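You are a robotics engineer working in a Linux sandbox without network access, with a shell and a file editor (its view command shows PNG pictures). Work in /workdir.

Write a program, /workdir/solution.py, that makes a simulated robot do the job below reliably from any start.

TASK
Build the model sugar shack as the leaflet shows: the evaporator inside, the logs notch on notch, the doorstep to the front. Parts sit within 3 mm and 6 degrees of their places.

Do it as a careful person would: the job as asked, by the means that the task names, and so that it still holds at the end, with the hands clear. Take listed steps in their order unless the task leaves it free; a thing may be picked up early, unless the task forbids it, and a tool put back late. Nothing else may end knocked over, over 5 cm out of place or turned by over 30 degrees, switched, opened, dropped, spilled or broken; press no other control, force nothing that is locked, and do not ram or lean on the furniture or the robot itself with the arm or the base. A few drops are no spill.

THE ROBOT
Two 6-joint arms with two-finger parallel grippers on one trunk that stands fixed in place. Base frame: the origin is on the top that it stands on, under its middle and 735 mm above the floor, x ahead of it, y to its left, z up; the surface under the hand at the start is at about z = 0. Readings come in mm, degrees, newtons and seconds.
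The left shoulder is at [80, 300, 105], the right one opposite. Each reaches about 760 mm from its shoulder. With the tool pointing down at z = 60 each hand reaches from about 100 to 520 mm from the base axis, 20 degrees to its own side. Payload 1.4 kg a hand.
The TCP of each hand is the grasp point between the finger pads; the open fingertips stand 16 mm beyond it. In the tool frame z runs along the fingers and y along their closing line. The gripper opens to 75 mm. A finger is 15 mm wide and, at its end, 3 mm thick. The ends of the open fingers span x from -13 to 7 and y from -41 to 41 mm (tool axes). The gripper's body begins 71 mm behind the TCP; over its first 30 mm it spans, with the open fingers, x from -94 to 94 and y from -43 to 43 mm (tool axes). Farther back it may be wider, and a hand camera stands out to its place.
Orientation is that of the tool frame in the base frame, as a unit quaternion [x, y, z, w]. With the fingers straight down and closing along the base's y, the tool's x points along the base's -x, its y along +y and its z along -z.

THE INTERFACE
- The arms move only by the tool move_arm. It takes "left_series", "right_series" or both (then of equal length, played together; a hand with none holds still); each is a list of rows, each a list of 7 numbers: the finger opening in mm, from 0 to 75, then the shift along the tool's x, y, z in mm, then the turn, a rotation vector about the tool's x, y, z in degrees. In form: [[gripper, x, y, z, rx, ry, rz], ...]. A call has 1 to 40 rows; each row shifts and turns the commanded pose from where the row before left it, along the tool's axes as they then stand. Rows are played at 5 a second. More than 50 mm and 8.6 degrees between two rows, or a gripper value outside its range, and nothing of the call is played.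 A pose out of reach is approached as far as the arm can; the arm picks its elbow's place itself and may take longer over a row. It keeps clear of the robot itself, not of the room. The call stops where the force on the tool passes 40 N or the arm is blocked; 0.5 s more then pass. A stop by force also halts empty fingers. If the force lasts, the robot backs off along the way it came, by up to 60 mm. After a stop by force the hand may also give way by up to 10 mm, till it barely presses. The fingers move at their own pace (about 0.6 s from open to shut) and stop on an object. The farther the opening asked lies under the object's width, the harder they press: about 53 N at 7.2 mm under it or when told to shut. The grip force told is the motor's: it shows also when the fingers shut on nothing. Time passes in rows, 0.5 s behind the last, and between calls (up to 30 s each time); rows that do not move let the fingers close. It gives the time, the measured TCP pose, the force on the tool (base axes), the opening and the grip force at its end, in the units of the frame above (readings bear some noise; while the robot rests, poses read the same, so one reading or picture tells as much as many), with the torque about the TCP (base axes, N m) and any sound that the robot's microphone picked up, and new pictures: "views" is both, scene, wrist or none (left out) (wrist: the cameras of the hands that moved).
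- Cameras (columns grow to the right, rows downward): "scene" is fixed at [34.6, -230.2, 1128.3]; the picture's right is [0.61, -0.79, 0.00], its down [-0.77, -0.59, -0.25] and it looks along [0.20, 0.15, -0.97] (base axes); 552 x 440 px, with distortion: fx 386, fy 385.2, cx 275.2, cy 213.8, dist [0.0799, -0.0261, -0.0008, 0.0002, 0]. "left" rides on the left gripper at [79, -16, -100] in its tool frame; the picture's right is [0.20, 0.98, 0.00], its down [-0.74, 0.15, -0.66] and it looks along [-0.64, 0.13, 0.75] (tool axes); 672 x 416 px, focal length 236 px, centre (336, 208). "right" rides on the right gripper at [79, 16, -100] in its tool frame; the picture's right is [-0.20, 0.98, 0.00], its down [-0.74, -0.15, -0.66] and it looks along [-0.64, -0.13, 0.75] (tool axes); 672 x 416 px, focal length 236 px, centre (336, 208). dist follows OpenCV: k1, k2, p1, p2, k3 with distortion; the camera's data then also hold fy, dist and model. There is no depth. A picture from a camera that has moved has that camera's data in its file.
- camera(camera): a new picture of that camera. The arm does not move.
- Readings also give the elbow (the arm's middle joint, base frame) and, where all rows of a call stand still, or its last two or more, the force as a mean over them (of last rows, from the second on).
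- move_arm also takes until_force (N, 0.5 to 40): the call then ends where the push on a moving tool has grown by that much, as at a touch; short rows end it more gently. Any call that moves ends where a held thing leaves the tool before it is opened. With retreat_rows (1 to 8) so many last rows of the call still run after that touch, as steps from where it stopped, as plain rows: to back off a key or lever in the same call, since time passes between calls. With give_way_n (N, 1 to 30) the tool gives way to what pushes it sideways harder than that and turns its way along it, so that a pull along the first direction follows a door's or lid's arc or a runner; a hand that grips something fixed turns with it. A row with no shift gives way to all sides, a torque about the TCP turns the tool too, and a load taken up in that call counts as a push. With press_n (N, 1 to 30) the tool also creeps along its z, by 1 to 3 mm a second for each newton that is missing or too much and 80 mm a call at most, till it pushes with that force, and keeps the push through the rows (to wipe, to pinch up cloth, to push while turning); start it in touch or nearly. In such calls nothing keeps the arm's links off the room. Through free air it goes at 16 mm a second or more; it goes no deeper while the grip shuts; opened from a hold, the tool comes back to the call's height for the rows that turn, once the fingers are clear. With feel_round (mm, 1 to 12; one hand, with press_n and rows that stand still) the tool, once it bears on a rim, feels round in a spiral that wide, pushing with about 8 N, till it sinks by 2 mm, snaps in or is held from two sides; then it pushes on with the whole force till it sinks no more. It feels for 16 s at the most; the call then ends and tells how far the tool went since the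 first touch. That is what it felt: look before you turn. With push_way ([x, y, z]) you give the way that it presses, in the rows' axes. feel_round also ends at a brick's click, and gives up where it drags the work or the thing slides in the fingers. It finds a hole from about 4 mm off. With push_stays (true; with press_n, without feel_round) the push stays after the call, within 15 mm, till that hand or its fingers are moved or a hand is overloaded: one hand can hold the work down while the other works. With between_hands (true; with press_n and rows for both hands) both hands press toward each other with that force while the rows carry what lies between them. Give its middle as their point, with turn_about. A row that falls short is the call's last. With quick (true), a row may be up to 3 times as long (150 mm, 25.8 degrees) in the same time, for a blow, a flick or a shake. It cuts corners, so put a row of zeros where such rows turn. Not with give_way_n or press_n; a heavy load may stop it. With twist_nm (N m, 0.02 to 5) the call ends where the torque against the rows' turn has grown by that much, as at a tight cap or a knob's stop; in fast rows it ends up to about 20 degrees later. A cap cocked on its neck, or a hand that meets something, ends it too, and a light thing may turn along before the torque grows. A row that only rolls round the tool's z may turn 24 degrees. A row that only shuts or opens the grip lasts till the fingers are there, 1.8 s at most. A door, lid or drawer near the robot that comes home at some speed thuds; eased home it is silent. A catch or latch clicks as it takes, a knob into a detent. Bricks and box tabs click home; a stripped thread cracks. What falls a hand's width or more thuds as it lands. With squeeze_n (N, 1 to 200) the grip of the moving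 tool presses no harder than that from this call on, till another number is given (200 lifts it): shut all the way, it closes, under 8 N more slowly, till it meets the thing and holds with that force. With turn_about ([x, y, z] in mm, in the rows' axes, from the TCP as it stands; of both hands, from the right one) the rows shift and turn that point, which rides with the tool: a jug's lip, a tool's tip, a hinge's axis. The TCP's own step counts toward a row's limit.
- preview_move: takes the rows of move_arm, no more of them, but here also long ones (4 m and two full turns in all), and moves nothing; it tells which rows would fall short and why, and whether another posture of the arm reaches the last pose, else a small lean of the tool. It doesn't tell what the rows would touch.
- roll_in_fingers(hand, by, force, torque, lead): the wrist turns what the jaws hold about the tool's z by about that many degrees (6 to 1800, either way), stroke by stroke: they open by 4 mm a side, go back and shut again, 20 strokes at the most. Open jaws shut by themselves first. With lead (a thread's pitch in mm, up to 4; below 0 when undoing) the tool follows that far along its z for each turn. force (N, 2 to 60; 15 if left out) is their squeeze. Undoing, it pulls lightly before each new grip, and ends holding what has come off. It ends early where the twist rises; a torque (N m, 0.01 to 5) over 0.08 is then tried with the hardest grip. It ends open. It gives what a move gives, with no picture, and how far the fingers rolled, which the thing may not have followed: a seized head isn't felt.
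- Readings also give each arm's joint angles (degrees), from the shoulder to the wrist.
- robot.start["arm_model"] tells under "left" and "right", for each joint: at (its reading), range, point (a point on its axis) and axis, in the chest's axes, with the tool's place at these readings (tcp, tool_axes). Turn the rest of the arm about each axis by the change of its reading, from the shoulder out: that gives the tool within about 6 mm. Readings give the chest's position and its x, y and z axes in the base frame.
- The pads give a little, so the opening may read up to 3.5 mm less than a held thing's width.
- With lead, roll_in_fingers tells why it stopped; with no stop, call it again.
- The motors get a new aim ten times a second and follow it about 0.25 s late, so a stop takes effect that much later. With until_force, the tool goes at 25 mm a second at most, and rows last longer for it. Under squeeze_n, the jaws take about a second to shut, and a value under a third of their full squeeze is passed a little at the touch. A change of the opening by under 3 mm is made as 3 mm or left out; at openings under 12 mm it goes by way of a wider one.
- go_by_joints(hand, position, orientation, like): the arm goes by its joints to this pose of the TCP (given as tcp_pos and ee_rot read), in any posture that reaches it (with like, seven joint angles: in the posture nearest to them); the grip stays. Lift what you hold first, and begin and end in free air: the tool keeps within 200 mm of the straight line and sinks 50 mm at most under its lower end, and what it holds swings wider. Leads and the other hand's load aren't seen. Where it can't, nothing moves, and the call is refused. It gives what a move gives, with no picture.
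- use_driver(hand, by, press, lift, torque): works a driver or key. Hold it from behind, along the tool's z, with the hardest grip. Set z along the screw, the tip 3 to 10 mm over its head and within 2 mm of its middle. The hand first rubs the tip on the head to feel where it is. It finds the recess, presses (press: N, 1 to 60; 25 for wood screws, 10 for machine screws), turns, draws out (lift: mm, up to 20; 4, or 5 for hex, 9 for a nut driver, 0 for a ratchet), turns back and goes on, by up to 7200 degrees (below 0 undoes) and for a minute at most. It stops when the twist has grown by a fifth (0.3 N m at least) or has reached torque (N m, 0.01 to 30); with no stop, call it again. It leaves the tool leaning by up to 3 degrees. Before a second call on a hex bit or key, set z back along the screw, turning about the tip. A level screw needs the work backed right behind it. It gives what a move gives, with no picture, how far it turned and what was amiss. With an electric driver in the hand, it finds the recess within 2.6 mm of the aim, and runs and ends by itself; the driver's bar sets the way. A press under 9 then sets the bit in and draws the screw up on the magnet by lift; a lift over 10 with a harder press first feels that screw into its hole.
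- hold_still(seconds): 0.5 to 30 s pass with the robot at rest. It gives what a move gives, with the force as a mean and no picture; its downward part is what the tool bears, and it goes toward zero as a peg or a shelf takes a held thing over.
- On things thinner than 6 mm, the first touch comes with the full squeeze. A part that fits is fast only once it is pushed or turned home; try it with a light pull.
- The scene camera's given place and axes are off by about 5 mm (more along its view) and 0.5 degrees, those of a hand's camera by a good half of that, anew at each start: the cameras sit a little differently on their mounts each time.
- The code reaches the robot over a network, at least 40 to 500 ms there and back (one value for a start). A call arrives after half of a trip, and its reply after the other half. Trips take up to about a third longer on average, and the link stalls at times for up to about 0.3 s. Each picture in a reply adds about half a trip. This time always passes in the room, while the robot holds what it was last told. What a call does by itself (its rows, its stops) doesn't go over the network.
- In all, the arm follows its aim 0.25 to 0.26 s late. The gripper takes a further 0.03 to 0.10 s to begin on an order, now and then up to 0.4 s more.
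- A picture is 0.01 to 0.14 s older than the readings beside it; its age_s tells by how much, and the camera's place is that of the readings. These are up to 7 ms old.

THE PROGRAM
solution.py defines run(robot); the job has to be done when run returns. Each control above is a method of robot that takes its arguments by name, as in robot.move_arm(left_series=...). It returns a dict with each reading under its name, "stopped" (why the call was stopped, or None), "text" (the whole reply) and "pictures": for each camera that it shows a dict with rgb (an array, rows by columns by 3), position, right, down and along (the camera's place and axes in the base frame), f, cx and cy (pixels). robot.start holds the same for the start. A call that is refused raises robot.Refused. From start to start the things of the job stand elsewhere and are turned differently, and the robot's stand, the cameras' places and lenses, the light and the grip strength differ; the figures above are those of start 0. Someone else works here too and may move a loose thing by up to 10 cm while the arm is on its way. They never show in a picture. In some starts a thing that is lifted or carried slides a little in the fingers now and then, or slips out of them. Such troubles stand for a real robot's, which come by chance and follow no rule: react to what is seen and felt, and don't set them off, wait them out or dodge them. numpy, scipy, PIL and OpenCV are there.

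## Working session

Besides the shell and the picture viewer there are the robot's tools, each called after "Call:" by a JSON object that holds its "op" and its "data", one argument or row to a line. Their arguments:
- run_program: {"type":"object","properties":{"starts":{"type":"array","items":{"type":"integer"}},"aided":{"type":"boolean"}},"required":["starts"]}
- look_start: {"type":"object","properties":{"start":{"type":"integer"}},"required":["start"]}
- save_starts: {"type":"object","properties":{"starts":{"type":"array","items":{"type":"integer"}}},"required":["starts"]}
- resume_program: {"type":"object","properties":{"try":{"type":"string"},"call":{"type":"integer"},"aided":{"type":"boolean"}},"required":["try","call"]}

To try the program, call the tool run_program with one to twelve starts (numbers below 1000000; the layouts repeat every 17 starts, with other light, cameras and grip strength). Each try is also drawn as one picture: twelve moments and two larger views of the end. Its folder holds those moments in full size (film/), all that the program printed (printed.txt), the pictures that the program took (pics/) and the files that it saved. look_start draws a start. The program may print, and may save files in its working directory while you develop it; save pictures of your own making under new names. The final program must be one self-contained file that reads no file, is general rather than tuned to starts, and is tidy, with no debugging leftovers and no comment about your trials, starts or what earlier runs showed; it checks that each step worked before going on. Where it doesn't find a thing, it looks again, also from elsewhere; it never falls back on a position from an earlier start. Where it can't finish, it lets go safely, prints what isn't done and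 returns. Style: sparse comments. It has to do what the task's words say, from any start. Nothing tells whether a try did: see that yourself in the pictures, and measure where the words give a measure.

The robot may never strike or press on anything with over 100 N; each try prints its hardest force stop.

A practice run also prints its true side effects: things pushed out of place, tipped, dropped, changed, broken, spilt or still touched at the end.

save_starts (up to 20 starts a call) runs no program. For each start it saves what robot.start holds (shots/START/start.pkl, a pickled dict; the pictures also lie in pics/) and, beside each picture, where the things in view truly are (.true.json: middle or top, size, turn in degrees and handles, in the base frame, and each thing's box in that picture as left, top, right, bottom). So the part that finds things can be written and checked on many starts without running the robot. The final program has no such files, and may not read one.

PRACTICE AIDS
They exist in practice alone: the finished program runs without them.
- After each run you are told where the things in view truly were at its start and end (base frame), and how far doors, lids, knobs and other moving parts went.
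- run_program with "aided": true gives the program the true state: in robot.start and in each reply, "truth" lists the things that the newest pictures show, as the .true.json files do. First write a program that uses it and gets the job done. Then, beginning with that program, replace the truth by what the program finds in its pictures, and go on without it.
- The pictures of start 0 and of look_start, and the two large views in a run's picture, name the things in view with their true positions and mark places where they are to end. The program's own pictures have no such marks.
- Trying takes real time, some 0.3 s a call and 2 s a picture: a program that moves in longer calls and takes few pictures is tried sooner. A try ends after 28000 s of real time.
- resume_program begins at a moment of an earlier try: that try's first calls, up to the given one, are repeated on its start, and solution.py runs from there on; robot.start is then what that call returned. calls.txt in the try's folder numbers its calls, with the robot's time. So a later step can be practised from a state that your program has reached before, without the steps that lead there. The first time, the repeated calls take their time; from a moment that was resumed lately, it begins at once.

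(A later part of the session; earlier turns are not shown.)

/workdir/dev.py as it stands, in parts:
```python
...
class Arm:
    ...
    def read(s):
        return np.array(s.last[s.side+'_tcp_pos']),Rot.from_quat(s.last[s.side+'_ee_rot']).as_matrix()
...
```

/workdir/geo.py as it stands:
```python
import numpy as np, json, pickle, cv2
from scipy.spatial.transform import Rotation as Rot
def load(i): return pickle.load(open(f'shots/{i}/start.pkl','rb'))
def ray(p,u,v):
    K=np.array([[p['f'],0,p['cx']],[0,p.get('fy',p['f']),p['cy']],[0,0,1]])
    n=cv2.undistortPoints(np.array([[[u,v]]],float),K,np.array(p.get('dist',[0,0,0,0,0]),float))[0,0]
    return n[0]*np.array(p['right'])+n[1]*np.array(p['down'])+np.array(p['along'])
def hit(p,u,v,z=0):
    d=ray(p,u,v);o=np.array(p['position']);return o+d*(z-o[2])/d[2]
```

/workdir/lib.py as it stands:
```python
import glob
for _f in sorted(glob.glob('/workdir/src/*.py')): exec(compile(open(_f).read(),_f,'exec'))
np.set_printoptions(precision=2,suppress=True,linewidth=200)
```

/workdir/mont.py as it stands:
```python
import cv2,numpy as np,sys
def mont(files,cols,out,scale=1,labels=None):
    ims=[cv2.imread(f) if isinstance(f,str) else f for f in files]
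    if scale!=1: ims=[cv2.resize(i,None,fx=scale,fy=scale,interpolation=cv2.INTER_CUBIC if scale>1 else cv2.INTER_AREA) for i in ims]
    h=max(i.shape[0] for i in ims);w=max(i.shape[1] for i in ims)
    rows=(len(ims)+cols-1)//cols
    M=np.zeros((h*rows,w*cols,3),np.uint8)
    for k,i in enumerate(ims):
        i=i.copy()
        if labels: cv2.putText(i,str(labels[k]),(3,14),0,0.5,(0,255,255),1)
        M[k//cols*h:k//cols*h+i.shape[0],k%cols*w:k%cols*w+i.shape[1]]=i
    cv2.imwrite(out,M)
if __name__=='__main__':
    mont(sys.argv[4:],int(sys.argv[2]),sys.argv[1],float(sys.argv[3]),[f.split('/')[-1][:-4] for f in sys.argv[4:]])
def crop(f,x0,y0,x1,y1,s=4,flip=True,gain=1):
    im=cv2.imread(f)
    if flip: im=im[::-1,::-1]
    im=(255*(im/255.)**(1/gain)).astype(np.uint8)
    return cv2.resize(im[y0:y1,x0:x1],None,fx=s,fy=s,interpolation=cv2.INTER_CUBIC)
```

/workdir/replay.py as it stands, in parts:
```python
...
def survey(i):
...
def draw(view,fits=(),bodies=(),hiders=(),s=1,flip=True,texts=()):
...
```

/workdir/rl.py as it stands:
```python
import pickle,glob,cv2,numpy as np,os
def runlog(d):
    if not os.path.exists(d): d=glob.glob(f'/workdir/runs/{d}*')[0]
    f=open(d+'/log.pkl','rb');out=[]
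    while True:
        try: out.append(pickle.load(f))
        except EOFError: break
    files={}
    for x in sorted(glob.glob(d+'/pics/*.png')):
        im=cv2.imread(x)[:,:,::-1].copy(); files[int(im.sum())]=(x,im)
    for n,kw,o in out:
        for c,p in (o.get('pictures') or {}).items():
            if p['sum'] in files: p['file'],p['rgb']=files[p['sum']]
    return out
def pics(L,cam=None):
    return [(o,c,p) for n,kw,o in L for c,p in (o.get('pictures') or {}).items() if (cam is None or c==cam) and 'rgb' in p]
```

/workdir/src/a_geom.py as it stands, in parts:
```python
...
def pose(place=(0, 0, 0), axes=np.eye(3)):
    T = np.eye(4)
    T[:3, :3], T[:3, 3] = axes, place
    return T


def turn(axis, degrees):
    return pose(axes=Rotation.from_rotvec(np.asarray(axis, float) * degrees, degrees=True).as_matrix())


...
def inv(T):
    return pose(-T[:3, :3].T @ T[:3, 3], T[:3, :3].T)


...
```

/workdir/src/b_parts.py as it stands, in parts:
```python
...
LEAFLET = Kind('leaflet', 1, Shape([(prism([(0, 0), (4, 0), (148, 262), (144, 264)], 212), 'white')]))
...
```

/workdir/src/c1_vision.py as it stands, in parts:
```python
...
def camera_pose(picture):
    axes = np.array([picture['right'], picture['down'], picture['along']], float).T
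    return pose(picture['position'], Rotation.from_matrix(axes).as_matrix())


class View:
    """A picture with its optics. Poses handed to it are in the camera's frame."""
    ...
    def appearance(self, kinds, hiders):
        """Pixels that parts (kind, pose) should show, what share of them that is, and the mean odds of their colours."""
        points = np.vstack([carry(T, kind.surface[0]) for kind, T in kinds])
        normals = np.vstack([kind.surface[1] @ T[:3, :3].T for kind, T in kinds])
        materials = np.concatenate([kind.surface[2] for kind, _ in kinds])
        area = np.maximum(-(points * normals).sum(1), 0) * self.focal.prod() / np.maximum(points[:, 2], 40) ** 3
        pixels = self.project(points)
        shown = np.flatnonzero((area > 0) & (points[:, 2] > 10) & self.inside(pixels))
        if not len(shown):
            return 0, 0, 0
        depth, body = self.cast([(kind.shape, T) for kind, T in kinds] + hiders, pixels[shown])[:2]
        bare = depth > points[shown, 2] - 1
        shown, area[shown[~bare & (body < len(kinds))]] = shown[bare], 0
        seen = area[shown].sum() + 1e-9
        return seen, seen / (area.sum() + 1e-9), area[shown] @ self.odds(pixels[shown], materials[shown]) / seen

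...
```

```bash
cd /workdir && cat src/e_arm.py src/f_plan.py
```

```text
# ---------------------------------------------------------------- the arms

FINGER = [(16, -6, 3), (-10, -27, 7.5), (-32, -45, 17), (-50, -62, 24), (-62, -92, 25)]  # z, far x, thickness
FINGER_OUTLINE = [(15.1, -5.2, -.1, 2.9), (-11.3, -30.1, 1.1, 7.6), (-50, -61.9, 3, 23.7)]  # z, far x, inner, outer y
LINKS = [Shape([(lathe((38, -25), (38, length + 25), sides=8), 'white')]) for length in (264, 252, 90)]
STAND = Shape([(points, 'dark') for y in (-300, 300) for points in
               (box((22, 98), (y - 102, y + 102), (0, 5)), lathe((40, 0), (48, 70), (48, 150), sides=8) + (60, y, 0))]
              + [(lathe((56, 0), (56, 38), (38, 75)) - 10 * X, 'dark'),
                 (np.vstack([ring(22, 60, 8) - 10 * X, ring(60, 650, 8) - 130 * X]), 'dark')])
JOINT_PLAY = np.array([.33, .52, .52, .46, .45, .38])
JOINT_WINDUP = np.array([-.36, -.07, -.03, -.03, -.3, -.13])
JOINT_SAG = np.array([0, .06, .04, .7, 1., 0])
JOINT_TOLERANCE = np.array([.05, .05, .06, .09, .11, .2])
WANDER = spread(.7, .2)


class Trouble(Exception):
    """Something did not go as planned."""


def taper(sections):
    return [np.vstack(pair) for pair in zip(sections, sections[1:])]


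def finger_shape(side):
    return Shape([(points, 'dark') for points in taper([box((far, 7), (0, side * thick), (z, z))[::2]
                                                        for z, far, thick in FINGER])])


def palm_shape(side):
    stalk = np.vstack([box((-20, -8), 9, (-126, -104)), box((66, 78), (-side * 8, -side * 24), (-124, -104))])
    return Shape([(points, 'dark') for points in
                  (box((-92, 3), 48, (-84, -66)), lathe((33, -84), (33, -185), sides=8) - 44 * X,
                   box((66, 101), (0, -side * 32), (-125, -90)), stalk)])


def finger_outline(opening):
    """The fingers as their own camera sees them, and the parts of the hand behind them."""
    fingers, roots = [], [box((-60, 12), 52, (-100, -63))]
    for s in (-1, 1):
        fingers += taper([box((far, 6.4), (s * (opening / 2 + inner), s * (opening / 2 + outer)), (z, z))[::2]
                          for z, far, inner, outer in FINGER_OUTLINE])
        roots.append(box((-62, 8), (s * (opening / 2 - 1), s * (opening / 2 + 28)), (-70, -44)))
    fingers, roots = (Shape([(points, 'dark') for points in solids]) for solids in (fingers, roots))
    fingers.sharp[:] = False
    return fingers, roots


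def read_pose(reply, side):
    return pose(reply[side + '_tcp_pos'], Rotation.from_quat(reply[side + '_ee_rot']).as_matrix())


class Chain:
    """An arm's nominal kinematics, for arrays of joint angles. In its plane, a place is height + 1j * radius."""

    def __init__(self, model, chest):
        used = [i for i, (low, high) in enumerate(model['range']) if low < high]
        at, self.limits, point, axis = (np.array(model[k], float)[used] for k in ('at', 'range', 'point', 'axis'))
        point += chest
        wrist = point[5] + axis[5] * (axis[5] @ (point[4] - point[5]))
        self.foot = point[0] * (1, 1, 0)
        self.tool = np.array(model['tool_axes']) @ (np.add(model['tcp'], chest) - wrist)
        flat = (np.vstack([point[1:4], wrist]) - self.foot) @ spin(2, -at[0]) @ (1j, 0, 1)
        self.shoulder = flat[0]
        self.links = np.diff(flat) * np.exp(-1j * np.radians(np.cumsum(at[1:4])))

    def flat(self, q):
        links = self.links * np.exp(1j * np.radians(np.cumsum(q[..., 1:4], -1)))
        return self.shoulder + np.cumsum(np.concatenate([0 * links[..., :1], links], -1), -1)

    def bones(self, q):
        """Places of the shoulder, the elbow and the two wrist joints."""
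        flat = self.flat(q)[..., None]
        return self.foot + spin(2, -q[..., :1])[..., 0] * flat.imag + Z * flat.real

    def forward(self, q):
        T = np.tile(SAME, q.shape[:-1] + (1, 1))
        T[..., :3, :3] = (spin(2, -q[..., 0]) @ spin(1, q[..., 1:4].sum(-1)) @ spin(0, 90 - q[..., 4])
                          @ spin(2, -q[..., 5]))
        T[..., :3, 3] = self.bones(q)[..., 3, :] + T[..., :3, :3] @ self.tool
        return T

    def inverse(self, T):
        wrist = T[..., :3, 3] - T[..., :3, :3] @ self.tool - self.foot
        swing = -np.arctan2(wrist[..., 1], wrist[..., 0])
        R = spin(2, np.degrees(swing)) @ T[..., :3, :3]
        pitch = np.arctan2(R[..., 0, 2], R[..., 2, 2]) % (2 * np.pi)
        upper, fore, hand = self.links
        span = wrist[..., 2] + 1j * np.hypot(wrist[..., 0], wrist[..., 1]) - self.shoulder - hand * np.exp(1j * pitch)
        bend = (abs(span) ** 2 - abs(upper) ** 2 - abs(fore) ** 2) / (2 * abs(upper * fore))
        elbow = np.arccos(np.clip(bend, -1, 1)) - np.angle(fore / upper)
        shoulder = np.angle(span / (upper + fore * np.exp(1j * elbow)))
        return np.degrees(np.stack([swing, shoulder, elbow, pitch - shoulder - elbow,
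                                    np.arccos(np.clip(-R[..., 1, 2], -1, 1)),
                                    np.arctan2(-R[..., 1, 0], R[..., 1, 1])], -1))

    def torques(self, q):
        """Roughly what the arm's weight puts on each joint, in N m."""
        radius = self.flat(q).imag / 1000
        pitch, lean = np.radians(q[..., 1:4].sum(-1)), np.radians(90 - q[..., 4])
        hand = .46 * np.sin(pitch) * np.cos(lean)
        arm = [(radius[..., j:] - radius[..., j:j + 1]) @ (4.4, 11.8, 7.4, 14.7)[j:] + hand for j in range(3)]
        return np.stack([0 * hand, *arm, -.46 * np.cos(pitch) * np.sin(lean), 0 * hand], -1)

    def leeway(self, q):
        """Degrees to the nearest joint limit or awkward posture."""
        limits = np.minimum(q - self.limits[:, 0], self.limits[:, 1] - q).min(-1)
        return np.minimum.reduce([limits, q[..., 2] - 18, 70 - abs(q[..., 4] - 90), (self.flat(q)[..., 3].imag - 70) / 4])


class Arm:
    """An arm with its hand and camera. Its joints have offsets, sag and play, which are learnt from pictures."""

    def __init__(self, robot, side, belief):
        self.robot, self.side, self.sign = robot, side, 1 if side == 'left' else -1
        self.chain = Chain(robot.start['arm_model'][side], np.array(robot.start['chest position']))
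        self.command = read_pose(robot.start, side)
        self.opening, self.held = 75., None
        self.play, self.stalled = np.zeros(6), np.zeros(6)
        self.take(robot.start)
        self.looked_at = self.q
        self.foot = Frame(belief, None, SAME, spread((5, 5, 3), .6, pose(self.chain.foot)))
        self.flaws = np.r_[np.zeros(6), JOINT_SAG]
        belief.add(self, np.diag(np.r_[np.full(6, 1.7), 0, .06, .06, .35, .5, 0] ** 2))
        self.tool = Frame(belief, self, SAME, WANDER)
        mount = inv(self.command) @ camera_pose(robot.start['pictures'][side])
        self.camera = Frame(belief, self.tool, mount, spread((1.8, 1.8, 3), .4))
        self.palm, self.fingers = palm_shape(self.sign), [finger_shape(s) for s in (-1, 1)]
        fingers = [np.vstack([skin[skin[:, 2] > -10] for skin in [finger.skin(3, 300)]] + [finger.skin(8, 90)])
                   for finger in self.fingers]
        self.skin = np.vstack(fingers + [self.palm.skin(9, 350)])
        self.skin_side = np.repeat([-1, 1, 0], [len(fingers[0]), len(fingers[1]), len(self.skin) - len(np.vstack(fingers))])
        self.padding = np.clip(-self.skin[:, 2] / 20, 0, 3)

    def take(self, reply):
        self.reply = reply
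        self.read, self.aim = self.chain.inverse(np.array([read_pose(reply, self.side), self.command]))
        self.q = self.read + JOINT_WINDUP * (self.aim - self.read)
        self.width = reply[self.side + '_opening']

    def correct(self, error):
        self.flaws = self.flaws + error

    def bent(self, q):
        return q + self.flaws[:6] + self.flaws[6:] * self.chain.torques(q)

    def placed(self):
        return self.foot.local @ self.chain.forward(self.bent(self.q))

    def jacobian(self):
        q = self.bent(self.q)
        T = self.chain.forward(q)
        turns = np.array([pose_twist(inv(T) @ moved) for moved in self.chain.forward(q + np.eye(6) / 100)]).T * 100
        J = adjoint(inv(T)) @ self.foot.jacobian()
        J[:, self.slot] += np.c_[turns, turns * self.chain.torques(self.q)]
        return J

    def forward(self, q):
        return self.foot.local @ self.chain.forward(self.bent(q)) @ self.tool.local

    def inverse(self, T):
        q = goal = self.chain.inverse(inv(self.foot.local) @ T @ inv(self.tool.local))
        for _ in range(2):
            q = q + goal - self.bent(q)
        return q

    def wander(self):
        """What the model leaves unexplained is renewed as the joints move."""
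        keep = .97 * np.exp(-np.linalg.norm(self.q - self.looked_at) / 45)
        self.tool.local = blend(SAME, self.tool.local, keep)
        self.tool.loosen(WANDER * (1 - keep ** 2), keep)
        self.looked_at = self.q

    def link_bodies(self):
        bones = carry(self.foot.local, self.chain.bones(self.bent(self.q)))
        return [(shape, pose(a) @ aligned(Z, b - a)) for shape, a, b in zip(LINKS, bones, bones[1:])]

    def hand_bodies(self):
        T = self.tool.placed()
        return [(self.palm, T)] + [(finger, T @ pose(s * self.width / 2 * Y)) for s, finger in zip((-1, 1), self.fingers)]

    def hand_points(self, opening):
        return self.skin + self.skin_side[:, None] * opening / 2 * Y

    def clearance(self, q, obstacles, opening, load=np.zeros((0, 3)), most=25):
        """The room that the arm, the hand and points carried by it have in each posture."""
        bones = carry(self.foot.local, self.chain.bones(self.bent(q)))
        links = np.array([np.interp(np.linspace(.5, 3, 18), range(4), k) for k in np.eye(4)]).T @ bones
        hand = carry(self.forward(q), np.vstack([self.hand_points(opening), load]))
        radii = np.r_[self.padding, np.zeros(len(load)), np.full(links.shape[1], 40)]
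        own = np.linalg.norm(hand[:, ::9, None] - links[:, None, :4], axis=3).min((1, 2)) - 45
        return np.minimum(obstacles.clearance(np.concatenate([hand, links], 1), radii, most), own)

    def send(self, aims, **options):
        """Command the joints through these angles, a row each."""
        for first in range(0, len(aims), 40):
            rows = []
            for aim in aims[first:first + 40]:
                T = self.chain.forward(aim)
                step = pose_twist(inv(self.command) @ T)
                rows.append([float(v) for v in (self.opening, *step[:3], *np.degrees(step[3:]))])
                self.play = np.clip(self.play + aim - self.aim, -JOINT_PLAY, JOINT_PLAY)
                self.command, self.aim = T, aim
            self.take(self.robot.move_arm(**{self.side + '_series': rows, 'views': 'none', **options}))
            distance, angle = gap(self.command, read_pose(self.reply, self.side))
            if self.reply['stopped'] or distance > 35 or angle > 8:
                self.command, self.play = read_pose(self.reply, self.side), np.zeros(6)
                self.take(self.reply)
                raise Trouble(f"the {self.side} arm stopped: {self.reply['stopped'] or 'it fell short'}")

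    def rows(self, path, pace):
        """Split a path of joint angles into rows of at most pace mm."""
        aims = []
        for a, b in zip([self.aim] + list(path), path):
            T = self.chain.forward(np.linspace(a, b, 9))
            distance, angle = np.max([gap(A, B) for A, B in zip(T, T[1:])], 0) * 8
            aims += list(np.linspace(a, b, 2 + int(max(distance / pace, angle / 7.5, abs(b - a).max() / 9)))[1:])
        return aims

    def travel(self, path, pace=38):
        aims = self.rows([self.aim + (path[0] - self.q)] if len(path) == 0 else path, pace)
        before = aims[-2] if len(aims) > 1 else self.aim
        self.send(aims[:-1] + [aims[-1] + (before - aims[-1]) * share for share in (.3, 0)])
        self.command = blend(self.command, self.chain.forward(self.q + self.play), .2)
        self.take(self.reply)
        self.stalled[:] = 0

    def nudge(self, goal):
        """One closed-loop step of the joints toward the goal, taking up their play."""
        error, before = goal - self.q, self.q
        way = np.sign(error) * (abs(error) > JOINT_TOLERANCE)
        step = error + .7 * (way * JOINT_PLAY - self.play) + .07 * way * (self.stalled * way > 0)
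        aim = np.where(way, goal + np.clip(self.aim + step - goal, -2, 2), self.aim)
        self.send(self.rows([aim], 14))
        moved = (self.q - before) * way
        self.stalled = way * (moved < .03)
        self.play = np.where(moved > .08, way * JOINT_PLAY, self.play)

    def grip(self, opening):
        self.opening = float(np.clip(opening, 0, 75))
        self.send([self.aim] * 2)

    def picture(self):
        self.send([self.aim], views='wrist')
        self.wander()
        return self.reply['pictures'][self.side]
# ---------------------------------------------------------------- planning moves

def postures_along(arm, path):
    lines = []
    for a, b in zip(path, path[1:]):
        lines.append(np.linspace(a, b, 2 + int(np.linalg.norm((b - a) * (9, 9, 7, 5, 4, 2)) / 16)))
    return np.vstack(lines)


def find_path(arm, goal, obstacles, rng, margin=20):
    """Joint angles to pass on the way to the goal, as low and direct as keeps the margin; None if there is no way."""
    start = arm.q
    load = carry(arm.held.local, arm.held.kind.skin) if arm.held else np.zeros((0, 3))
    opening = arm.width if arm.held else max(arm.width, arm.opening)
    ends = arm.clearance(np.array([start, goal]), obstacles, opening, load, margin)

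    def free(path):
        q = postures_along(arm, path)
        if arm.chain.leeway(q).min() < min(1, arm.chain.leeway(start) - .1):
            return False
        places = arm.forward(q)[:, :3, 3]
        away = np.linalg.norm(places[:, None] - places[[0, -1]], axis=2)
        need = np.minimum((ends - 1 + .15 * away).min(1), margin - 1)
        return all((arm.clearance(q[k::4], obstacles, opening, load, margin) >= need[k::4]).all()
                   for k in range(min(4, len(q))))

    def raised(q, degrees):
        return q + degrees * np.array([0, -1, -.15, 0, 0, 0])

    def lifted(q, mm):
        up = arm.inverse(shifted(arm.forward(q), mm * Z))
        return up if arm.chain.leeway(up) > 2 else raised(q, mm / 7)

    options = [[]]
    for low, high in ((25, 0), (40, 4), (50, 10), (60, 18), (60, 30)):
        a, b = lifted(start, low), lifted(goal, low)
        options += [[a, b], [a, raised((a + b) / 2, high + 4), b], [a, raised(a, high + 4), raised(b, high + 4), b]]
    for _ in range(60):
        a, b = lifted(start, rng.uniform(10, 70)), lifted(goal, rng.uniform(10, 70))
        middle = raised((a + b) / 2, rng.uniform(0, 40)) + rng.normal(0, 1, 6) * (15, 10, 20, 20, 15, 15)
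        options.append([a + rng.normal(0, 2, 6), middle, b + rng.normal(0, 2, 6)])
    for via in options:
        if free([start] + via + [goal]):
            return via + [goal]
    return None


def viewpoints(arm, spots, rng, height):
    """Random postures with the hand above this height, and how well the camera sees each spot from them."""
    q = rng.uniform((-115, -50, 45, 20, 35, -112), (115, 40, 135, 82, 145, 112), (30000, 6))
    T = arm.forward(q)
    camera = T @ arm.camera.local
    lowest = carry(T, arm.hand_points(75)[::25])[..., 2].min(1)
    good = (arm.chain.leeway(q) > 5) & (lowest > height) & (lowest < height + 130) & (camera[:, 2, 2] < -.6)
    q, camera = q[good][:1500], camera[good][:1500]
    rays = spots - camera[:, None, :3, 3]
    x, y, z = np.moveaxis(rays @ camera[:, :3, :3], 2, 0)
    beside_hand = (y < -.12 * z) | (abs(x + .1 * arm.sign * z) > .55 * z + .6 * y)
    in_view = (abs(x) < 1.25 * z) & (abs(y) < .76 * z) & beside_hand
    distance = np.linalg.norm(rays, axis=2)
    return q, in_view * np.minimum((rays[..., 2] / distance) ** 2 * ((height + 150) / distance) ** 2, .7)
```

```bash
cd /workdir && cat src/g_scene.py replay.py x_survey.py dev.py mock.py
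```

```text
# ---------------------------------------------------------------- what is where

def level_axes(T):
    """The table's axes, in the frame T."""
    return pose(axes=T[:3, :3].T)


class Thing(Frame):
    """A part that has been seen: on the table, in a hand or on the base."""

    def __init__(self, belief, kind, T):
        super().__init__(belief, None, T, spread((5, 5, .15), (.2, .2, 8), level_axes(T)))
        self.kind, self.evidence, self.closest, self.doubted = kind, 0, 0, False


class Scene:
    def __init__(self, robot):
        self.robot, self.belief, self.rng = robot, Belief(), np.random.default_rng(1)
        self.arms = [Arm(robot, side, self.belief) for side in ('left', 'right')]
        self.overhead = Frame(self.belief, None, camera_pose(robot.start['pictures']['scene']), spread((5, 5, 8), .6))
        self.things, self.table_colours, self.outlines = [], {}, {}
        self.upset = set()

    def all_of(self, kind):
        return sorted((thing for thing in self.things if thing.kind is kind), key=lambda thing: -thing.evidence)

    def loose(self, kind):
        return [thing for thing in self.all_of(kind) if thing.parent is None]

    def missing(self):
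        return [kind for kind in KINDS
                if sum(thing.evidence >= 2 and not thing.doubted for thing in self.all_of(kind)) < kind.count]

    def group(self, thing):
        """The thing and what is built on it."""
        return [thing] + [other for other in self.things if other.parent is thing]

    def forget(self, thing):
        self.things.remove(thing)
        self.belief.remove(thing)

    def bodies(self, but=()):
        return [(thing.kind.shape, thing.placed()) for thing in self.things if thing not in but]

    def view(self, picture, camera):
        view = View(picture, camera.placed(), *self.table_colours.get(camera, ()))
        self.table_colours[camera] = [view.table_colour]
        return view

    def hand_outline(self, arm):
        width = round(arm.held_width if arm.held else arm.width)
        if width not in self.outlines:
            self.outlines[width] = finger_outline(width)
        return [(shape, inv(arm.camera.local)) for shape in self.outlines[width]]

    def hiders(self, camera, but=()):
        """All else that may be in a camera's picture, in its frame."""
        bodies, own = [(STAND, SAME)] + self.bodies(but), []
        for arm in self.arms:
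            if arm.camera is camera:
                bodies += arm.link_bodies()[:1]
                own = self.hand_outline(arm)
            else:
                bodies += arm.link_bodies() + arm.hand_bodies()
        back = inv(camera.placed())
        return own + [(shape, back @ T) for shape, T in bodies]

    def calibrate(self, arm, picture):
        """Learn from the fingers how the camera sits on the hand."""
        (fingers, T), roots = self.hand_outline(arm)
        J = arm.tool.seen_from(arm.camera)[1]
        fit = self.view(picture, arm.camera).fit([(fingers, SAME)], T, J @ self.belief.P @ J.T, [roots], 3)
        if fit and fit.match > .4:
            self.absorb(arm.tool, arm.camera, fit, spread(.15, .08))

    def absorb(self, frame, camera, fit, noise):
        T, J = frame.seen_from(camera)
        softer = np.linalg.inv(np.eye(6) + fit.information @ noise)
        pull = fit.pull + fit.information @ pose_twist(inv(T) @ fit.frame)
        self.belief.update(J, softer @ fit.information, softer @ pull)

    def learn(self, view, camera, thing, fit):
        depth = np.median(fit.edges['points'][:, 2])
        pixel, span = depth / view.focal[0], np.linalg.norm(fit.edges['points'].std(0)) * 3 + 5
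        axes = inv(fit.frame) @ pose(fit.edges['points'].mean(0))
        noise = spread(np.array([.25, .25, .25 + .5 * depth / span]) * pixel, np.degrees(.5 * pixel / span), axes)
        self.absorb(thing, camera, fit, noise)

    def match(self, view, camera, thing, T=None, extra=spread(.5, .4)):
        """Fit a thing to the picture from where it is believed to be, or from T; None if it is hardly in view."""
        believed, J = thing.seen_from(camera)
        T = believed if T is None else T
        group = [(member.kind, SAME if member is thing else member.local) for member in self.group(thing)]
        hiders = view.near([(thing.kind.shape, T)], self.hiders(camera, self.group(thing)), 80)
        area, share, colour = view.appearance([(kind, T @ local) for kind, local in group], hiders)
        if area < 60 or share < .2 and area < 1500:
            return None
        fit = view.fit([(kind.shape, local) for kind, local in group], T, J @ self.belief.P @ J.T + extra, hiders,
                       np.clip(np.sqrt(area) / 25, 2.5, 6))
        if fit:
            fit.area, fit.share, fit.colour = view.appearance([(kind, fit.frame @ local) for kind, local in group], hiders)
            fit.good = fit.match > .5 and fit.colour > .2 and fit.count > 15
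        return fit

    def track(self, view, camera, thing):
        fit = self.match(view, camera, thing)
        if fit is None:
            return None
        if fit.area * fit.share > thing.closest and thing.parent is None and len(self.group(thing)) == 1:
            fit = self.best_lookalike(view, camera, thing, fit)
        if fit.good:
            self.learn(view, camera, thing, fit)
            thing.evidence, thing.doubted = min(thing.evidence + min(fit.share + .2, 1), 5), False
        elif fit.share > .5 and fit.area > 120:
            thing.evidence -= 1 if fit.colour > -.3 else 2.5
            thing.doubted = True
        return fit

    def best_lookalike(self, view, camera, thing, fit):
        """Tell apart poses that look nearly the same; the closest look decides."""
        for change in thing.kind.lookalikes:
            other = self.match(view, camera, thing, fit.frame @ change)
            if other and other.good and other.score > fit.score:
                thing.local = thing.local @ change
                self.belief.renew(thing, adjoint(inv(change)) @ np.eye(len(self.belief.P))[thing.slot], 0)
                fit = other
        if fit.good:
            thing.closest = fit.area * fit.share
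        return fit

    def discover(self, view, camera, kind):
        """Look for things of a kind in what the known ones leave of the picture."""
        unsure = [thing for thing in self.things if thing.doubted]
        free = 1 - cv2.dilate(view.covered(self.hiders(camera, unsure)), np.ones((3, 3)))
        for rest in kind.rests if kind in self.upset else kind.rests[:1]:
            for T in view.guesses(camera.placed(), kind, rest, free, self.rng):
                thing = Thing(self.belief, kind, T)
                things, self.things = self.things, [other for other in self.things if other not in unsure]
                fit = self.match(view, camera, thing)
                if fit:
                    fit = self.best_lookalike(view, camera, thing, fit)
                self.things = things + [thing]
                if fit and fit.good and fit.match > .6 and fit.share > .45:
                    thing.loosen(spread((50, 50, 0), (0, 0, 20), level_axes(thing.local)))
                    self.learn(view, camera, thing, fit)
                    thing.evidence = fit.share
                    free[view.covered([(kind.shape, fit.frame)]) > 0] = 0
                else:
                    self.forget(thing)

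    def observe(self, picture, camera, search=False):
        view = self.view(picture, camera)
        for kind in KINDS:
            for thing in self.loose(kind):
                self.track(view, camera, thing)
            if search and kind in self.missing():
                self.discover(view, camera, kind)
        for thing in [thing for thing in self.things if thing.evidence < 0]:
            self.forget(thing)
        return view
from lib import *
import geo,json,os,sys,time,pickle
from rl import runlog
from mont import mont
class Fake:
    def __init__(s,start): s.start=start
def survey(i):
    "start, list of (side, reply, command, picture)"
    st=geo.load(i);d=glob.glob(f'/workdir/runs/00[89]_start{i}')[0];out=[]
    if os.path.exists(d+'/log.pkl'):
        L=runlog(d);st=L[0][2];cmd={c:read_pose(st,c) for c in('left','right')};track={c:Arm(Fake(st),c,Belief()) for c in cmd}
        for n,kw,o in L[1:]:
            for c in cmd:
                for r in kw.get(c+'_series',[]): cmd[c]=cmd[c]@twist_pose(np.r_[r[1:4],np.radians(r[4:])])
            if n=='camera': o={**last,**o}
            last=o
            for c,p in (o.get('pictures') or {}).items(): out.append((c,o,dict(cmd),p))
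        return st,out
    def pic(f):
        p=json.load(open(f[:-4]+'.json'));p['rgb']=cv2.imread(f)[:,:,::-1].copy();return p
    M={c:inv(read_pose(st,c))@camera_pose(pic(f'{d}/pics/000_{c}.png')) for c in('left','right')}
    ch={c:Chain(st['arm_model'][c],np.array(st['chest position'])) for c in M}
    for f in sorted(glob.glob(d+'/pics/*.png'))[3:]:
        c=f.split('_')[-1][:-4];p=pic(f);o=dict(st);cmd={}
        for s in M:
            T=camera_pose(p)@inv(M[s]) if s==c else ch[s].forward(np.array([-70*(1 if s=='left' else -1),-12,62,62,90,0.]))
            o[s+'_tcp_pos']=T[:3,3];o[s+'_ee_rot']=Rotation.from_matrix(T[:3,:3]).as_quat();cmd[s]=T
        out.append((c,o,cmd,p))
    return st,out
def draw(view,fits=(),bodies=(),hiders=(),s=1,flip=True,texts=()):
    im=cv2.resize(view.rgb[:,:,::-1].astype(np.uint8),None,fx=s,fy=s,interpolation=cv2.INTER_CUBIC)
    def dot(p,c): cv2.circle(im,tuple(np.int32(((p+.5)*s-.5)*16)),int(4*s+6),c,-1,cv2.LINE_AA,4)
    for f in fits:
        for p,m in zip(f.edges['pixels'],f.matched): dot(p,((255,255,0) if f.good else (0,255,255)) if m else (255,0,255))
    if bodies:
        for p in view.edge_points(list(bodies),list(hiders),3)['pixels']: dot(p,(255,255,255))
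    if flip: im=im[::-1,::-1].copy()
    for p,t in texts:
        p=(np.array(p)+.5)*s
        if flip: p=np.array(im.shape[1::-1])-p
        cv2.putText(im,t,tuple(np.int32(p)),0,.4,(255,255,255),1)
    return im
NAMES={'model base':'base','red roof':'roof','white cupola':'cupola','model chimney':'chimney'}
def yaw(T): return np.degrees(np.arctan2(T[1,0],T[0,0]))
class Spy(Scene):
    fits=None
    def match(s,view,camera,thing,*a,**k):
        f=super().match(view,camera,thing,*a,**k)
        if f and s.fits is not None: f.thing=thing;f.new=thing not in s.things;s.fits.append(f)
        return f
def play(i,keep=False,sceneFirst=False):
    st,shots=survey(i);S=Spy(Fake(st));rec=[]
    for a in S.arms: S.calibrate(a,st['pictures'][a.side])
    if sceneFirst: shots=shots[-1:]+shots[:-1]
    for c,o,cmd,p in shots:
        for a in S.arms: a.command=cmd[a.side];a.take(o)
        arm={a.side:a for a in S.arms}.get(c)
        if arm: arm.wander()
        cam=arm.camera if arm else S.overhead;S.fits=[];t=time.time()
        v=S.observe(p,cam,True)
        rec.append(dict(c=c,view=v if keep else None,fits=S.fits,camera=cam.placed(),time=time.time()-t,hand=S.hand_outline(arm) if arm else [],robot=S.hiders(cam,S.things)))
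    return S,rec
def truth(i):
    return json.load(open(f'/workdir/shots/{i}/pics/000_scene.true.json'))['things']
def report(i,S):
    err=[]
    for t in truth(i):
        k=[k for k in KINDS if k.name==NAMES.get(t['name'],t['name'])][0];L=S.all_of(k)
        if not L: continue
        b=min(L,key=lambda x:np.linalg.norm(x.placed()[:2,3]-t['centre'][:2]));T=b.placed()
        m=360 if k is BASE else 180
        err.append([*(T[:2,3]-t['centre'][:2]),(yaw(T)-t['yaw']+m/2)%m-m/2])
    err=np.array(err)
    print(i,' '.join(k.name[:4]+':'+','.join('%.0f'%t.evidence for t in S.all_of(k))+('' if len(S.all_of(k))==k.count else '!!') for k in KINDS),'err',np.median(err,0).round(1),'max',abs(err-np.median(err,0)).max(0).round(1),flush=True)
def show(rec,ids,s=1,cols=3):
    mont([draw(r['view'],r['fits'],s=s,flip=r['c']!='scene',texts=[(f.edges['pixels'].mean(0),'%s%s %.2f %.1f'%('+'*f.new,f.thing.kind.name[:3],f.match,f.colour)) for f in r['fits']]) for r in [rec[k] for k in ids]],cols,'/workdir/view/f.png',1,list(ids))
if __name__=='__main__':
    i=int(sys.argv[1]);S,rec=play(i,True);report(i,S);print([round(r['time'],1) for r in rec])
    show(rec,[int(a) for a in sys.argv[2:]] or range(9))
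def run(robot):
    import sys;sys.path.insert(0,'/workdir')
    if type(robot).__name__!='Mock':
        from dev import Log
        robot=Log(robot)
    belief=Belief();arms=[Arm(robot,s,belief) for s in('left','right')]
    rng=np.random.default_rng(int(abs(robot.start['left_force'][0])*1000+robot.start['left_tcp_pos'][2]*10))
    wall=Shape([(np.vstack([box((560,900),700,(0,1)),box((700,900),700,(280,281))]),'white'),(box((-300,900),900,(0,150)),'white')])
    def obst(arm):
        other=arms[arms[0] is arm];return Obstacles([(STAND,SAME),(wall,SAME)]+other.link_bodies()+other.hand_bodies())
    def go(arm,q):
        p=find_path(arm,q,obst(arm),rng)
        if p is None: print('no path');return False
        arm.travel(p);return True
    park=lambda a:np.array([-70*a.sign,-12,62,62,90,0.])
    for a in arms: a.travel([a.q-[0,20,0,0,0,0]])
    go(arms[0],park(arms[0]))
    spots=np.array([(x,y,15) for x in range(0,701,30) for y in range(-690,691,30) if np.hypot(x-60,abs(y)-300)<660 and (x<570 or abs(y)>200) and np.hypot(x-60,abs(y)-300)>60],float)
    need=np.ones(len(spots))
    for a in arms[::-1]:
        Q,see=viewpoints(a,spots,rng,180)
        mine=(spots[:,1]*a.sign>-100)*1.
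        for k in range(12):
            w=mine*need if k>1 else 1.*(np.hypot(spots[:,0]-300,spots[:,1])<200)*(need+.3)
            gain=np.minimum(see,need if k>1 else 1)@(w>0 if k>1 else w)
            merit=gain/(1+np.linalg.norm((Q-a.q)*[1,1,1,.7,.7,.7],axis=1)/250)
            for i in np.argsort(-merit)[:40]:
                if a.clearance(Q[i:i+1],obst(a),75)[0]>20: break
            if k>1 and gain[i]<22: break
            if go(a,Q[i]):
                a.picture();need=np.maximum(need-see[i],0)
            see[i]=0
        go(a,park(a))
    robot.camera(camera='scene')
import os, sys, time, pickle, glob
import numpy as np
from scipy.spatial.transform import Rotation as Rot
from kin import *

class Log:
    def __init__(s,robot):
        s.r=robot; s.start=robot.start; s.Refused=robot.Refused; s.f=open('log.pkl','wb'); s.put('start',{},robot.start)
    def put(s,name,kw,o):
        d=dict(o)
        if 'pictures' in d and d['pictures']:
            d['pictures']={c:{**{k:v for k,v in p.items() if k!='rgb'},'sum':int(p['rgb'].sum())} for c,p in d['pictures'].items()}
        pickle.dump((name,kw,d),s.f); s.f.flush()
    def __getattr__(s,n):
        def f(**kw):
            o=getattr(s.r,n)(**kw); s.put(n,kw,o); return o
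        return f

class Arm:
    def __init__(s,robot,side):
        s.r=robot;s.side=side;s.last=robot.start
        s.k=Kin(robot.start['arm_model'][side],np.array(robot.start['chest position']))
        s.p,s.R=s.read();s.g=75;s.q=s.k.at.copy()
    def read(s):
        return np.array(s.last[s.side+'_tcp_pos']),Rot.from_quat(s.last[s.side+'_ee_rot']).as_matrix()
    def ok(s,p,R):
        q,e=s.k.ik(np.array(p,float),R)
        return q if e<.1 and (q>=s.k.rng[:,0]+2).all() and (q<=s.k.rng[:,1]-2).all() and q[2]>30 else None
    def go(s,p,R,views='none',step=30,hold=1,joint=False,quiet=False,**kw):
        p=np.array(p,float)
        q=s.ok(p,R)
        if q is None:
            print('unreachable',s.side,p,s.k.ik(p,R)); return None
        rv=Rot.from_matrix(s.R.T@R).as_rotvec()
        n=int(max(1,np.ceil(np.linalg.norm(p-s.p)/step),np.ceil(np.degrees(np.linalg.norm(rv))/7)))
        way=[(s.p+(p-s.p)*i/n,s.R@Rot.from_rotvec(rv*i/n).as_matrix()) for i in range(1,n+1)]
        if joint or any(s.ok(*w) is None for w in way[:-1]):
            n=int(n*1.4)+1
            way=[s.k.fk(s.q+(q-s.q)*i/n) for i in range(1,n)]+[(p,R)]
        rows=[]
        for a,A in way:
            rows.append([s.g,*(s.R.T@(a-s.p)),*np.degrees(Rot.from_matrix(s.R.T@A).as_rotvec())]);s.p,s.R=a,A
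        rows+=[[s.g,0,0,0,0,0,0]]*hold
        s.q=q
        s.last=s.r.move_arm(**{s.side+'_series':[[float(x) for x in r] for r in rows]},views=views,**kw)
        a,A=s.read()
        if not quiet: print(s.side[0],s.last['time_s'],p.round(1),'err',(a-p).round(1),np.degrees(Rot.from_matrix(A@R.T).as_rotvec()).round(1),'F',s.last[s.side+'_force'],s.last['stopped'],'dq',(np.array(s.last[s.side+'_joint angles'])[[0,1,3,4,5,6]]-q).round(1))
        return s.last
    def look(s,at,dist,az,el,off=15,roll=0,views='wrist'):
        "camera at dist from the point; az: heading of view; el: view angle from the vertical; off: angle from tool z"
        d=np.array([np.sin(np.radians(el))*np.cos(np.radians(az)),np.sin(np.radians(el))*np.sin(np.radians(az)),-np.cos(np.radians(el))])
        R=down(az,el-off)@Rot.from_euler('z',roll,degrees=True).as_matrix()
        p=np.array(at)-dist*d-R@np.array([79,-16 if s.side=='left' else 16,-100])
        return p,R

def hand_pts(side,g=75):
    P=[]
    for sg in (-1,1):
        for z in np.linspace(16,-71,9):
            t=(16-z)/87
            for x in (-8-15*t,7+15*t):
                for y in (g/2,g/2+3+30*t): P.append([x,sg*y,z])
    for x in (-30,0,30):
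        for y in np.linspace(-70,70,7):
            for z in (-71,-100): P.append([x,y,z])
    for z in (-130,-160,-190,-220):
        for a in range(8): P.append([40*np.cos(a*np.pi/4),40*np.sin(a*np.pi/4),z])
    c=np.array([79,-16 if side=='left' else 16,-100])
    for d in np.array(np.meshgrid([-1,1],[-1,1],[-1,1])).reshape(3,-1).T: P.append(c+15*d)
    return np.array(P,float)
def clear(A,p,R,obs):
    W=hand_pts(A.side,A.g)@R.T+p
    m=W[:,2].min()
    for x,y,r,h in obs:
        d=np.maximum(np.hypot(W[:,0]-x,W[:,1]-y)-r,W[:,2]-h); m=min(m,d.min())
    return m
def high(A,p,R,z=235):
    az=np.degrees(np.arctan2(p[1]-A.k.pt[0][1],p[0]-60));r=np.clip(np.hypot(p[1]-A.k.pt[0][1],p[0]-60),280,480)
    return np.array([60+r*np.cos(np.radians(az)),A.k.pt[0][1]+r*np.sin(np.radians(az)),z]),down(az,45)
def path_clear(A,a,b,obs):
    rv=Rot.from_matrix(a[1].T@b[1]).as_rotvec()
    W=[(a[0]+(b[0]-a[0])*t,a[1]@Rot.from_rotvec(rv*t).as_matrix()) for t in np.linspace(0,1,12)]
    if any(A.ok(*w) is None for w in W): return -1
    return min(clear(A,*w,obs) for w in W)
from lib import *
import geo
class Mock:
    class Refused(Exception): pass
    def __init__(s,i):
        s.start=geo.load(i);s.cmd={c:read_pose(s.start,c) for c in('left','right')};s.g={c:75. for c in s.cmd};s.t=0;s.calls=0;s.pics=0
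    def reply(s,cams=()):
        o={'stopped':None,'time_s':s.t,'pictures':{c:s.start['pictures'][c] for c in cams}};s.pics+=len(cams);s.calls+=1
        for c,T in s.cmd.items():
            o[c+'_tcp_pos']=T[:3,3].round(1).tolist();o[c+'_ee_rot']=Rotation.from_matrix(T[:3,:3]).as_quat().round(3).tolist();o[c+'_opening']=s.g[c];o[c+'_force']=[0,0,0];o[c+'_grasp_force']=0
        return o
    def move_arm(s,views='none',**kw):
        cams=[]
        for c in s.cmd:
            rows=kw.get(c+'_series')
            if rows is None: continue
            assert 0<len(rows)<=40
            for r in rows:
                assert np.linalg.norm(r[1:4])<50 and np.linalg.norm(r[4:])<8.6 and 0<=r[0]<=75,r
                s.cmd[c]=s.cmd[c]@twist_pose(np.r_[r[1:4],np.radians(r[4:])]);s.g[c]=r[0]
            s.t+=.2*len(rows)+.5
            if views=='wrist': cams.append(c)
        return s.reply(cams)
    def camera(s,camera): return {'pictures':{camera:s.start['pictures'][camera]}}
```

```bash
cd /workdir && python3 - <<'E'
s=open('src/c1_vision.py').read()
s=s.replace("""        shown, area[shown[~bare & (body < len(kinds))]] = shown[bare], 0
""","""        area[shown[~bare & (body < len(kinds))]] = 0
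        shown = shown[bare]
""")
open('src/c1_vision.py','w').write(s)
E
time python3 replay.py 14 0 1 2 3 4 5
```

```text
14 leaf:1 base:5 roof:5 cupo:5,2!! barr:4 door:4 gabl:2,1,1!! evap:5 chim:1 long:5,5,5,5,5,5,1!! shor:5,5,5,5,5,4,2,2,1,1!! err [-3.3  6.1  0.1] max [182.3 162.9  14.7]
[1.2, 1.1, 1.0, 1.0, 1.0, 0.9, 0.5, 0.7, 0.6, 0.5, 0.6, 0.7, 0.5, 0.4, 0.4, 0.6, 0.5, 0.4, 0.6]
real	0m14.347s
user	0m17.018s
sys	0m0.124s
```

View /workdir/view/f.png

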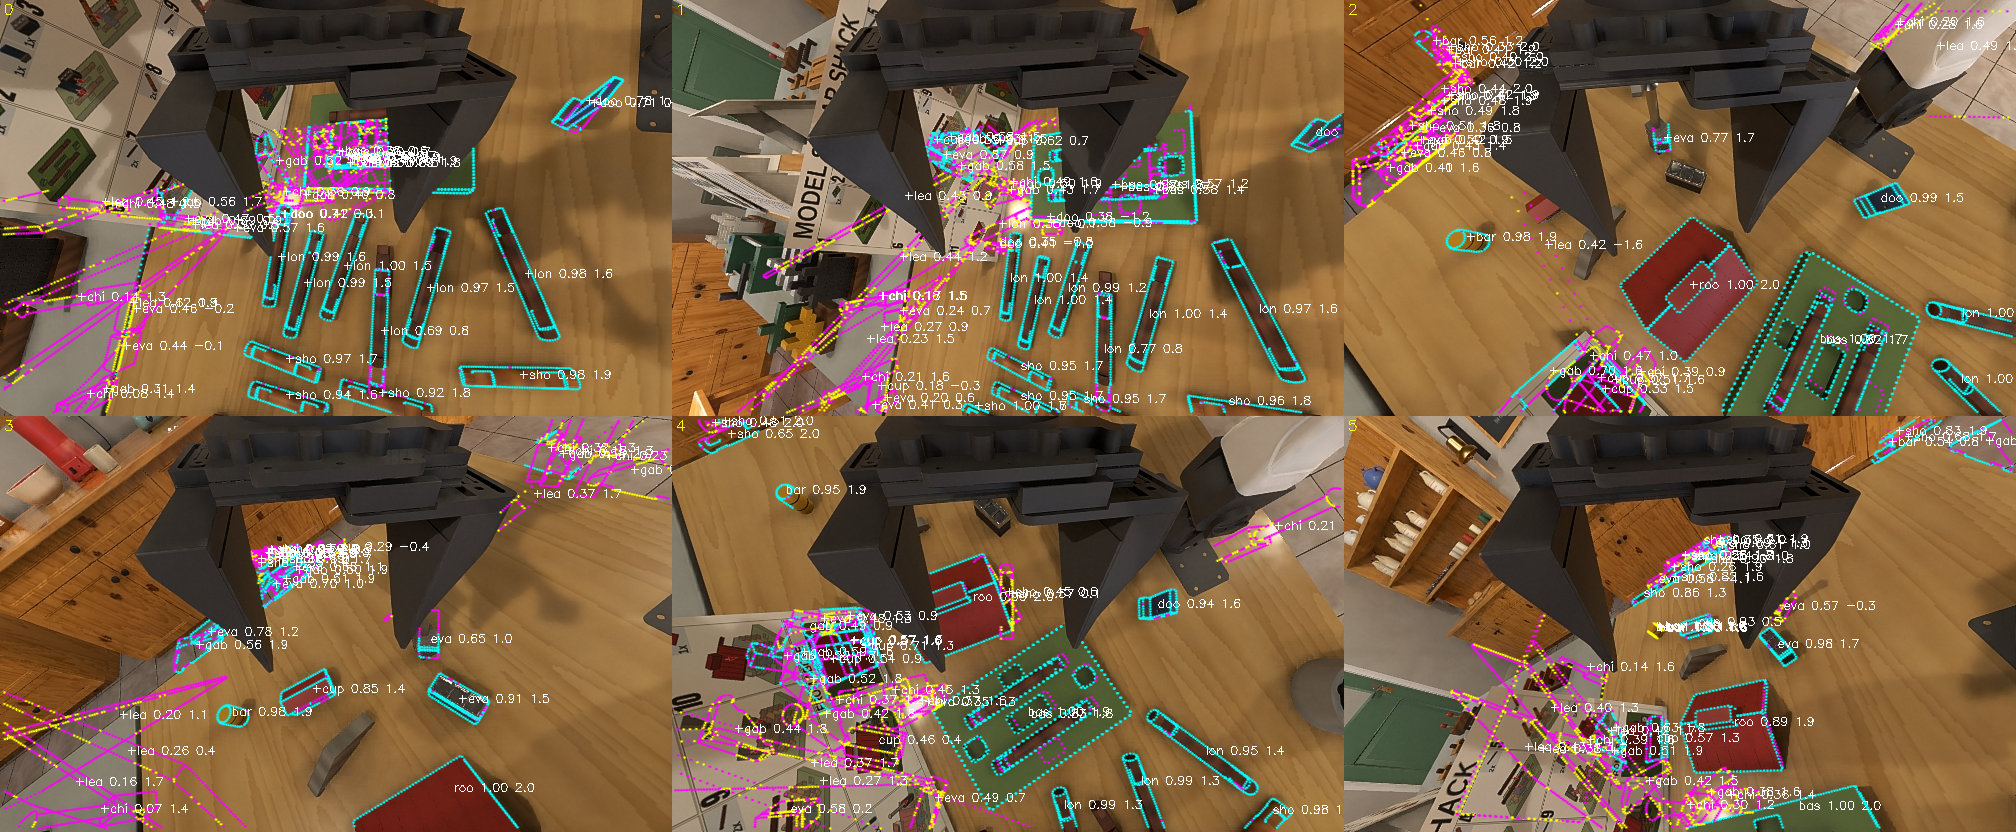

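```bash
cd /workdir && cat geo.py mont.py rl.py lib.py build.py && python3 - <<'E'
import json,glob
names={}
for f in glob.glob('/workdir/shots/*/pics/*.true.json'):
    d=json.load(open(f))
    for t in d['things']: names[t['name']]=names.get(t['name'],0)+1
print(names, d.keys()); print(d['things'][0])
E
python3 - <<'E'
import sys;sys.path.insert(0,'/workdir')
from replay import *
ims=[]
for i in range(0,17,2):
    st,shots=survey(i);p=shots[-1][3];C=camera_pose(p);v=View(p,C)
    ims.append(draw(v,bodies=[(LEAFLET.shape,inv(C)@pose((582,0,0))@turn(Z,-90))],flip=False))
mont(ims,3,'/workdir/view/f.png',1,list(range(0,17,2)))
E
```

```text
import numpy as np, json, pickle, cv2
from scipy.spatial.transform import Rotation as Rot
def load(i): return pickle.load(open(f'shots/{i}/start.pkl','rb'))
def ray(p,u,v):
    K=np.array([[p['f'],0,p['cx']],[0,p.get('fy',p['f']),p['cy']],[0,0,1]])
    n=cv2.undistortPoints(np.array([[[u,v]]],float),K,np.array(p.get('dist',[0,0,0,0,0]),float))[0,0]
    return n[0]*np.array(p['right'])+n[1]*np.array(p['down'])+np.array(p['along'])
def hit(p,u,v,z=0):
    d=ray(p,u,v);o=np.array(p['position']);return o+d*(z-o[2])/d[2]
import cv2,numpy as np,sys
def mont(files,cols,out,scale=1,labels=None):
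    ims=[cv2.imread(f) if isinstance(f,str) else f for f in files]
    if scale!=1: ims=[cv2.resize(i,None,fx=scale,fy=scale,interpolation=cv2.INTER_CUBIC if scale>1 else cv2.INTER_AREA) for i in ims]
    h=max(i.shape[0] for i in ims);w=max(i.shape[1] for i in ims)
    rows=(len(ims)+cols-1)//cols
    M=np.zeros((h*rows,w*cols,3),np.uint8)
    for k,i in enumerate(ims):
        i=i.copy()
        if labels: cv2.putText(i,str(labels[k]),(3,14),0,0.5,(0,255,255),1)
        M[k//cols*h:k//cols*h+i.shape[0],k%cols*w:k%cols*w+i.shape[1]]=i
    cv2.imwrite(out,M)
if __name__=='__main__':
    mont(sys.argv[4:],int(sys.argv[2]),sys.argv[1],float(sys.argv[3]),[f.split('/')[-1][:-4] for f in sys.argv[4:]])
def crop(f,x0,y0,x1,y1,s=4,flip=True,gain=1):
    im=cv2.imread(f)
    if flip: im=im[::-1,::-1]
    im=(255*(im/255.)**(1/gain)).astype(np.uint8)
    return cv2.resize(im[y0:y1,x0:x1],None,fx=s,fy=s,interpolation=cv2.INTER_CUBIC)
import pickle,glob,cv2,numpy as np,os
def runlog(d):
    if not os.path.exists(d): d=glob.glob(f'/workdir/runs/{d}*')[0]
    f=open(d+'/log.pkl','rb');out=[]
    while True:
        try: out.append(pickle.load(f))
        except EOFError: break
    files={}
    for x in sorted(glob.glob(d+'/pics/*.png')):
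        im=cv2.imread(x)[:,:,::-1].copy(); files[int(im.sum())]=(x,im)
    for n,kw,o in out:
        for c,p in (o.get('pictures') or {}).items():
            if p['sum'] in files: p['file'],p['rgb']=files[p['sum']]
    return out
def pics(L,cam=None):
    return [(o,c,p) for n,kw,o in L for c,p in (o.get('pictures') or {}).items() if (cam is None or c==cam) and 'rgb' in p]
import glob
for _f in sorted(glob.glob('/workdir/src/*.py')): exec(compile(open(_f).read(),_f,'exec'))
np.set_printoptions(precision=2,suppress=True,linewidth=200)
import sys,glob
def source(extra=(),skip=()):
    return '\n\n'.join(open(f).read() for f in sorted(glob.glob('/workdir/src/*.py')) if not any(s in f for s in skip))+''.join('\n\n'+open(f).read() for f in extra)
if __name__=='__main__':
    open('/workdir/solution.py','w').write(source(sys.argv[1:]))
{'model base': 51, 'short log': 306, 'long log': 306, 'gable': 99, 'red roof': 51, 'white cupola': 3} dict_keys(['time_s', 'things'])
{'name': 'model base', 'centre': [396.0, 126.0, 15.0], 'size': [224.0, 148.0, 31.0], 'yaw': -84.0, 'tilt': 0, 'foot_top_z': [0.0, 31.0], 'box': [0, 0, 278, 168]}
```

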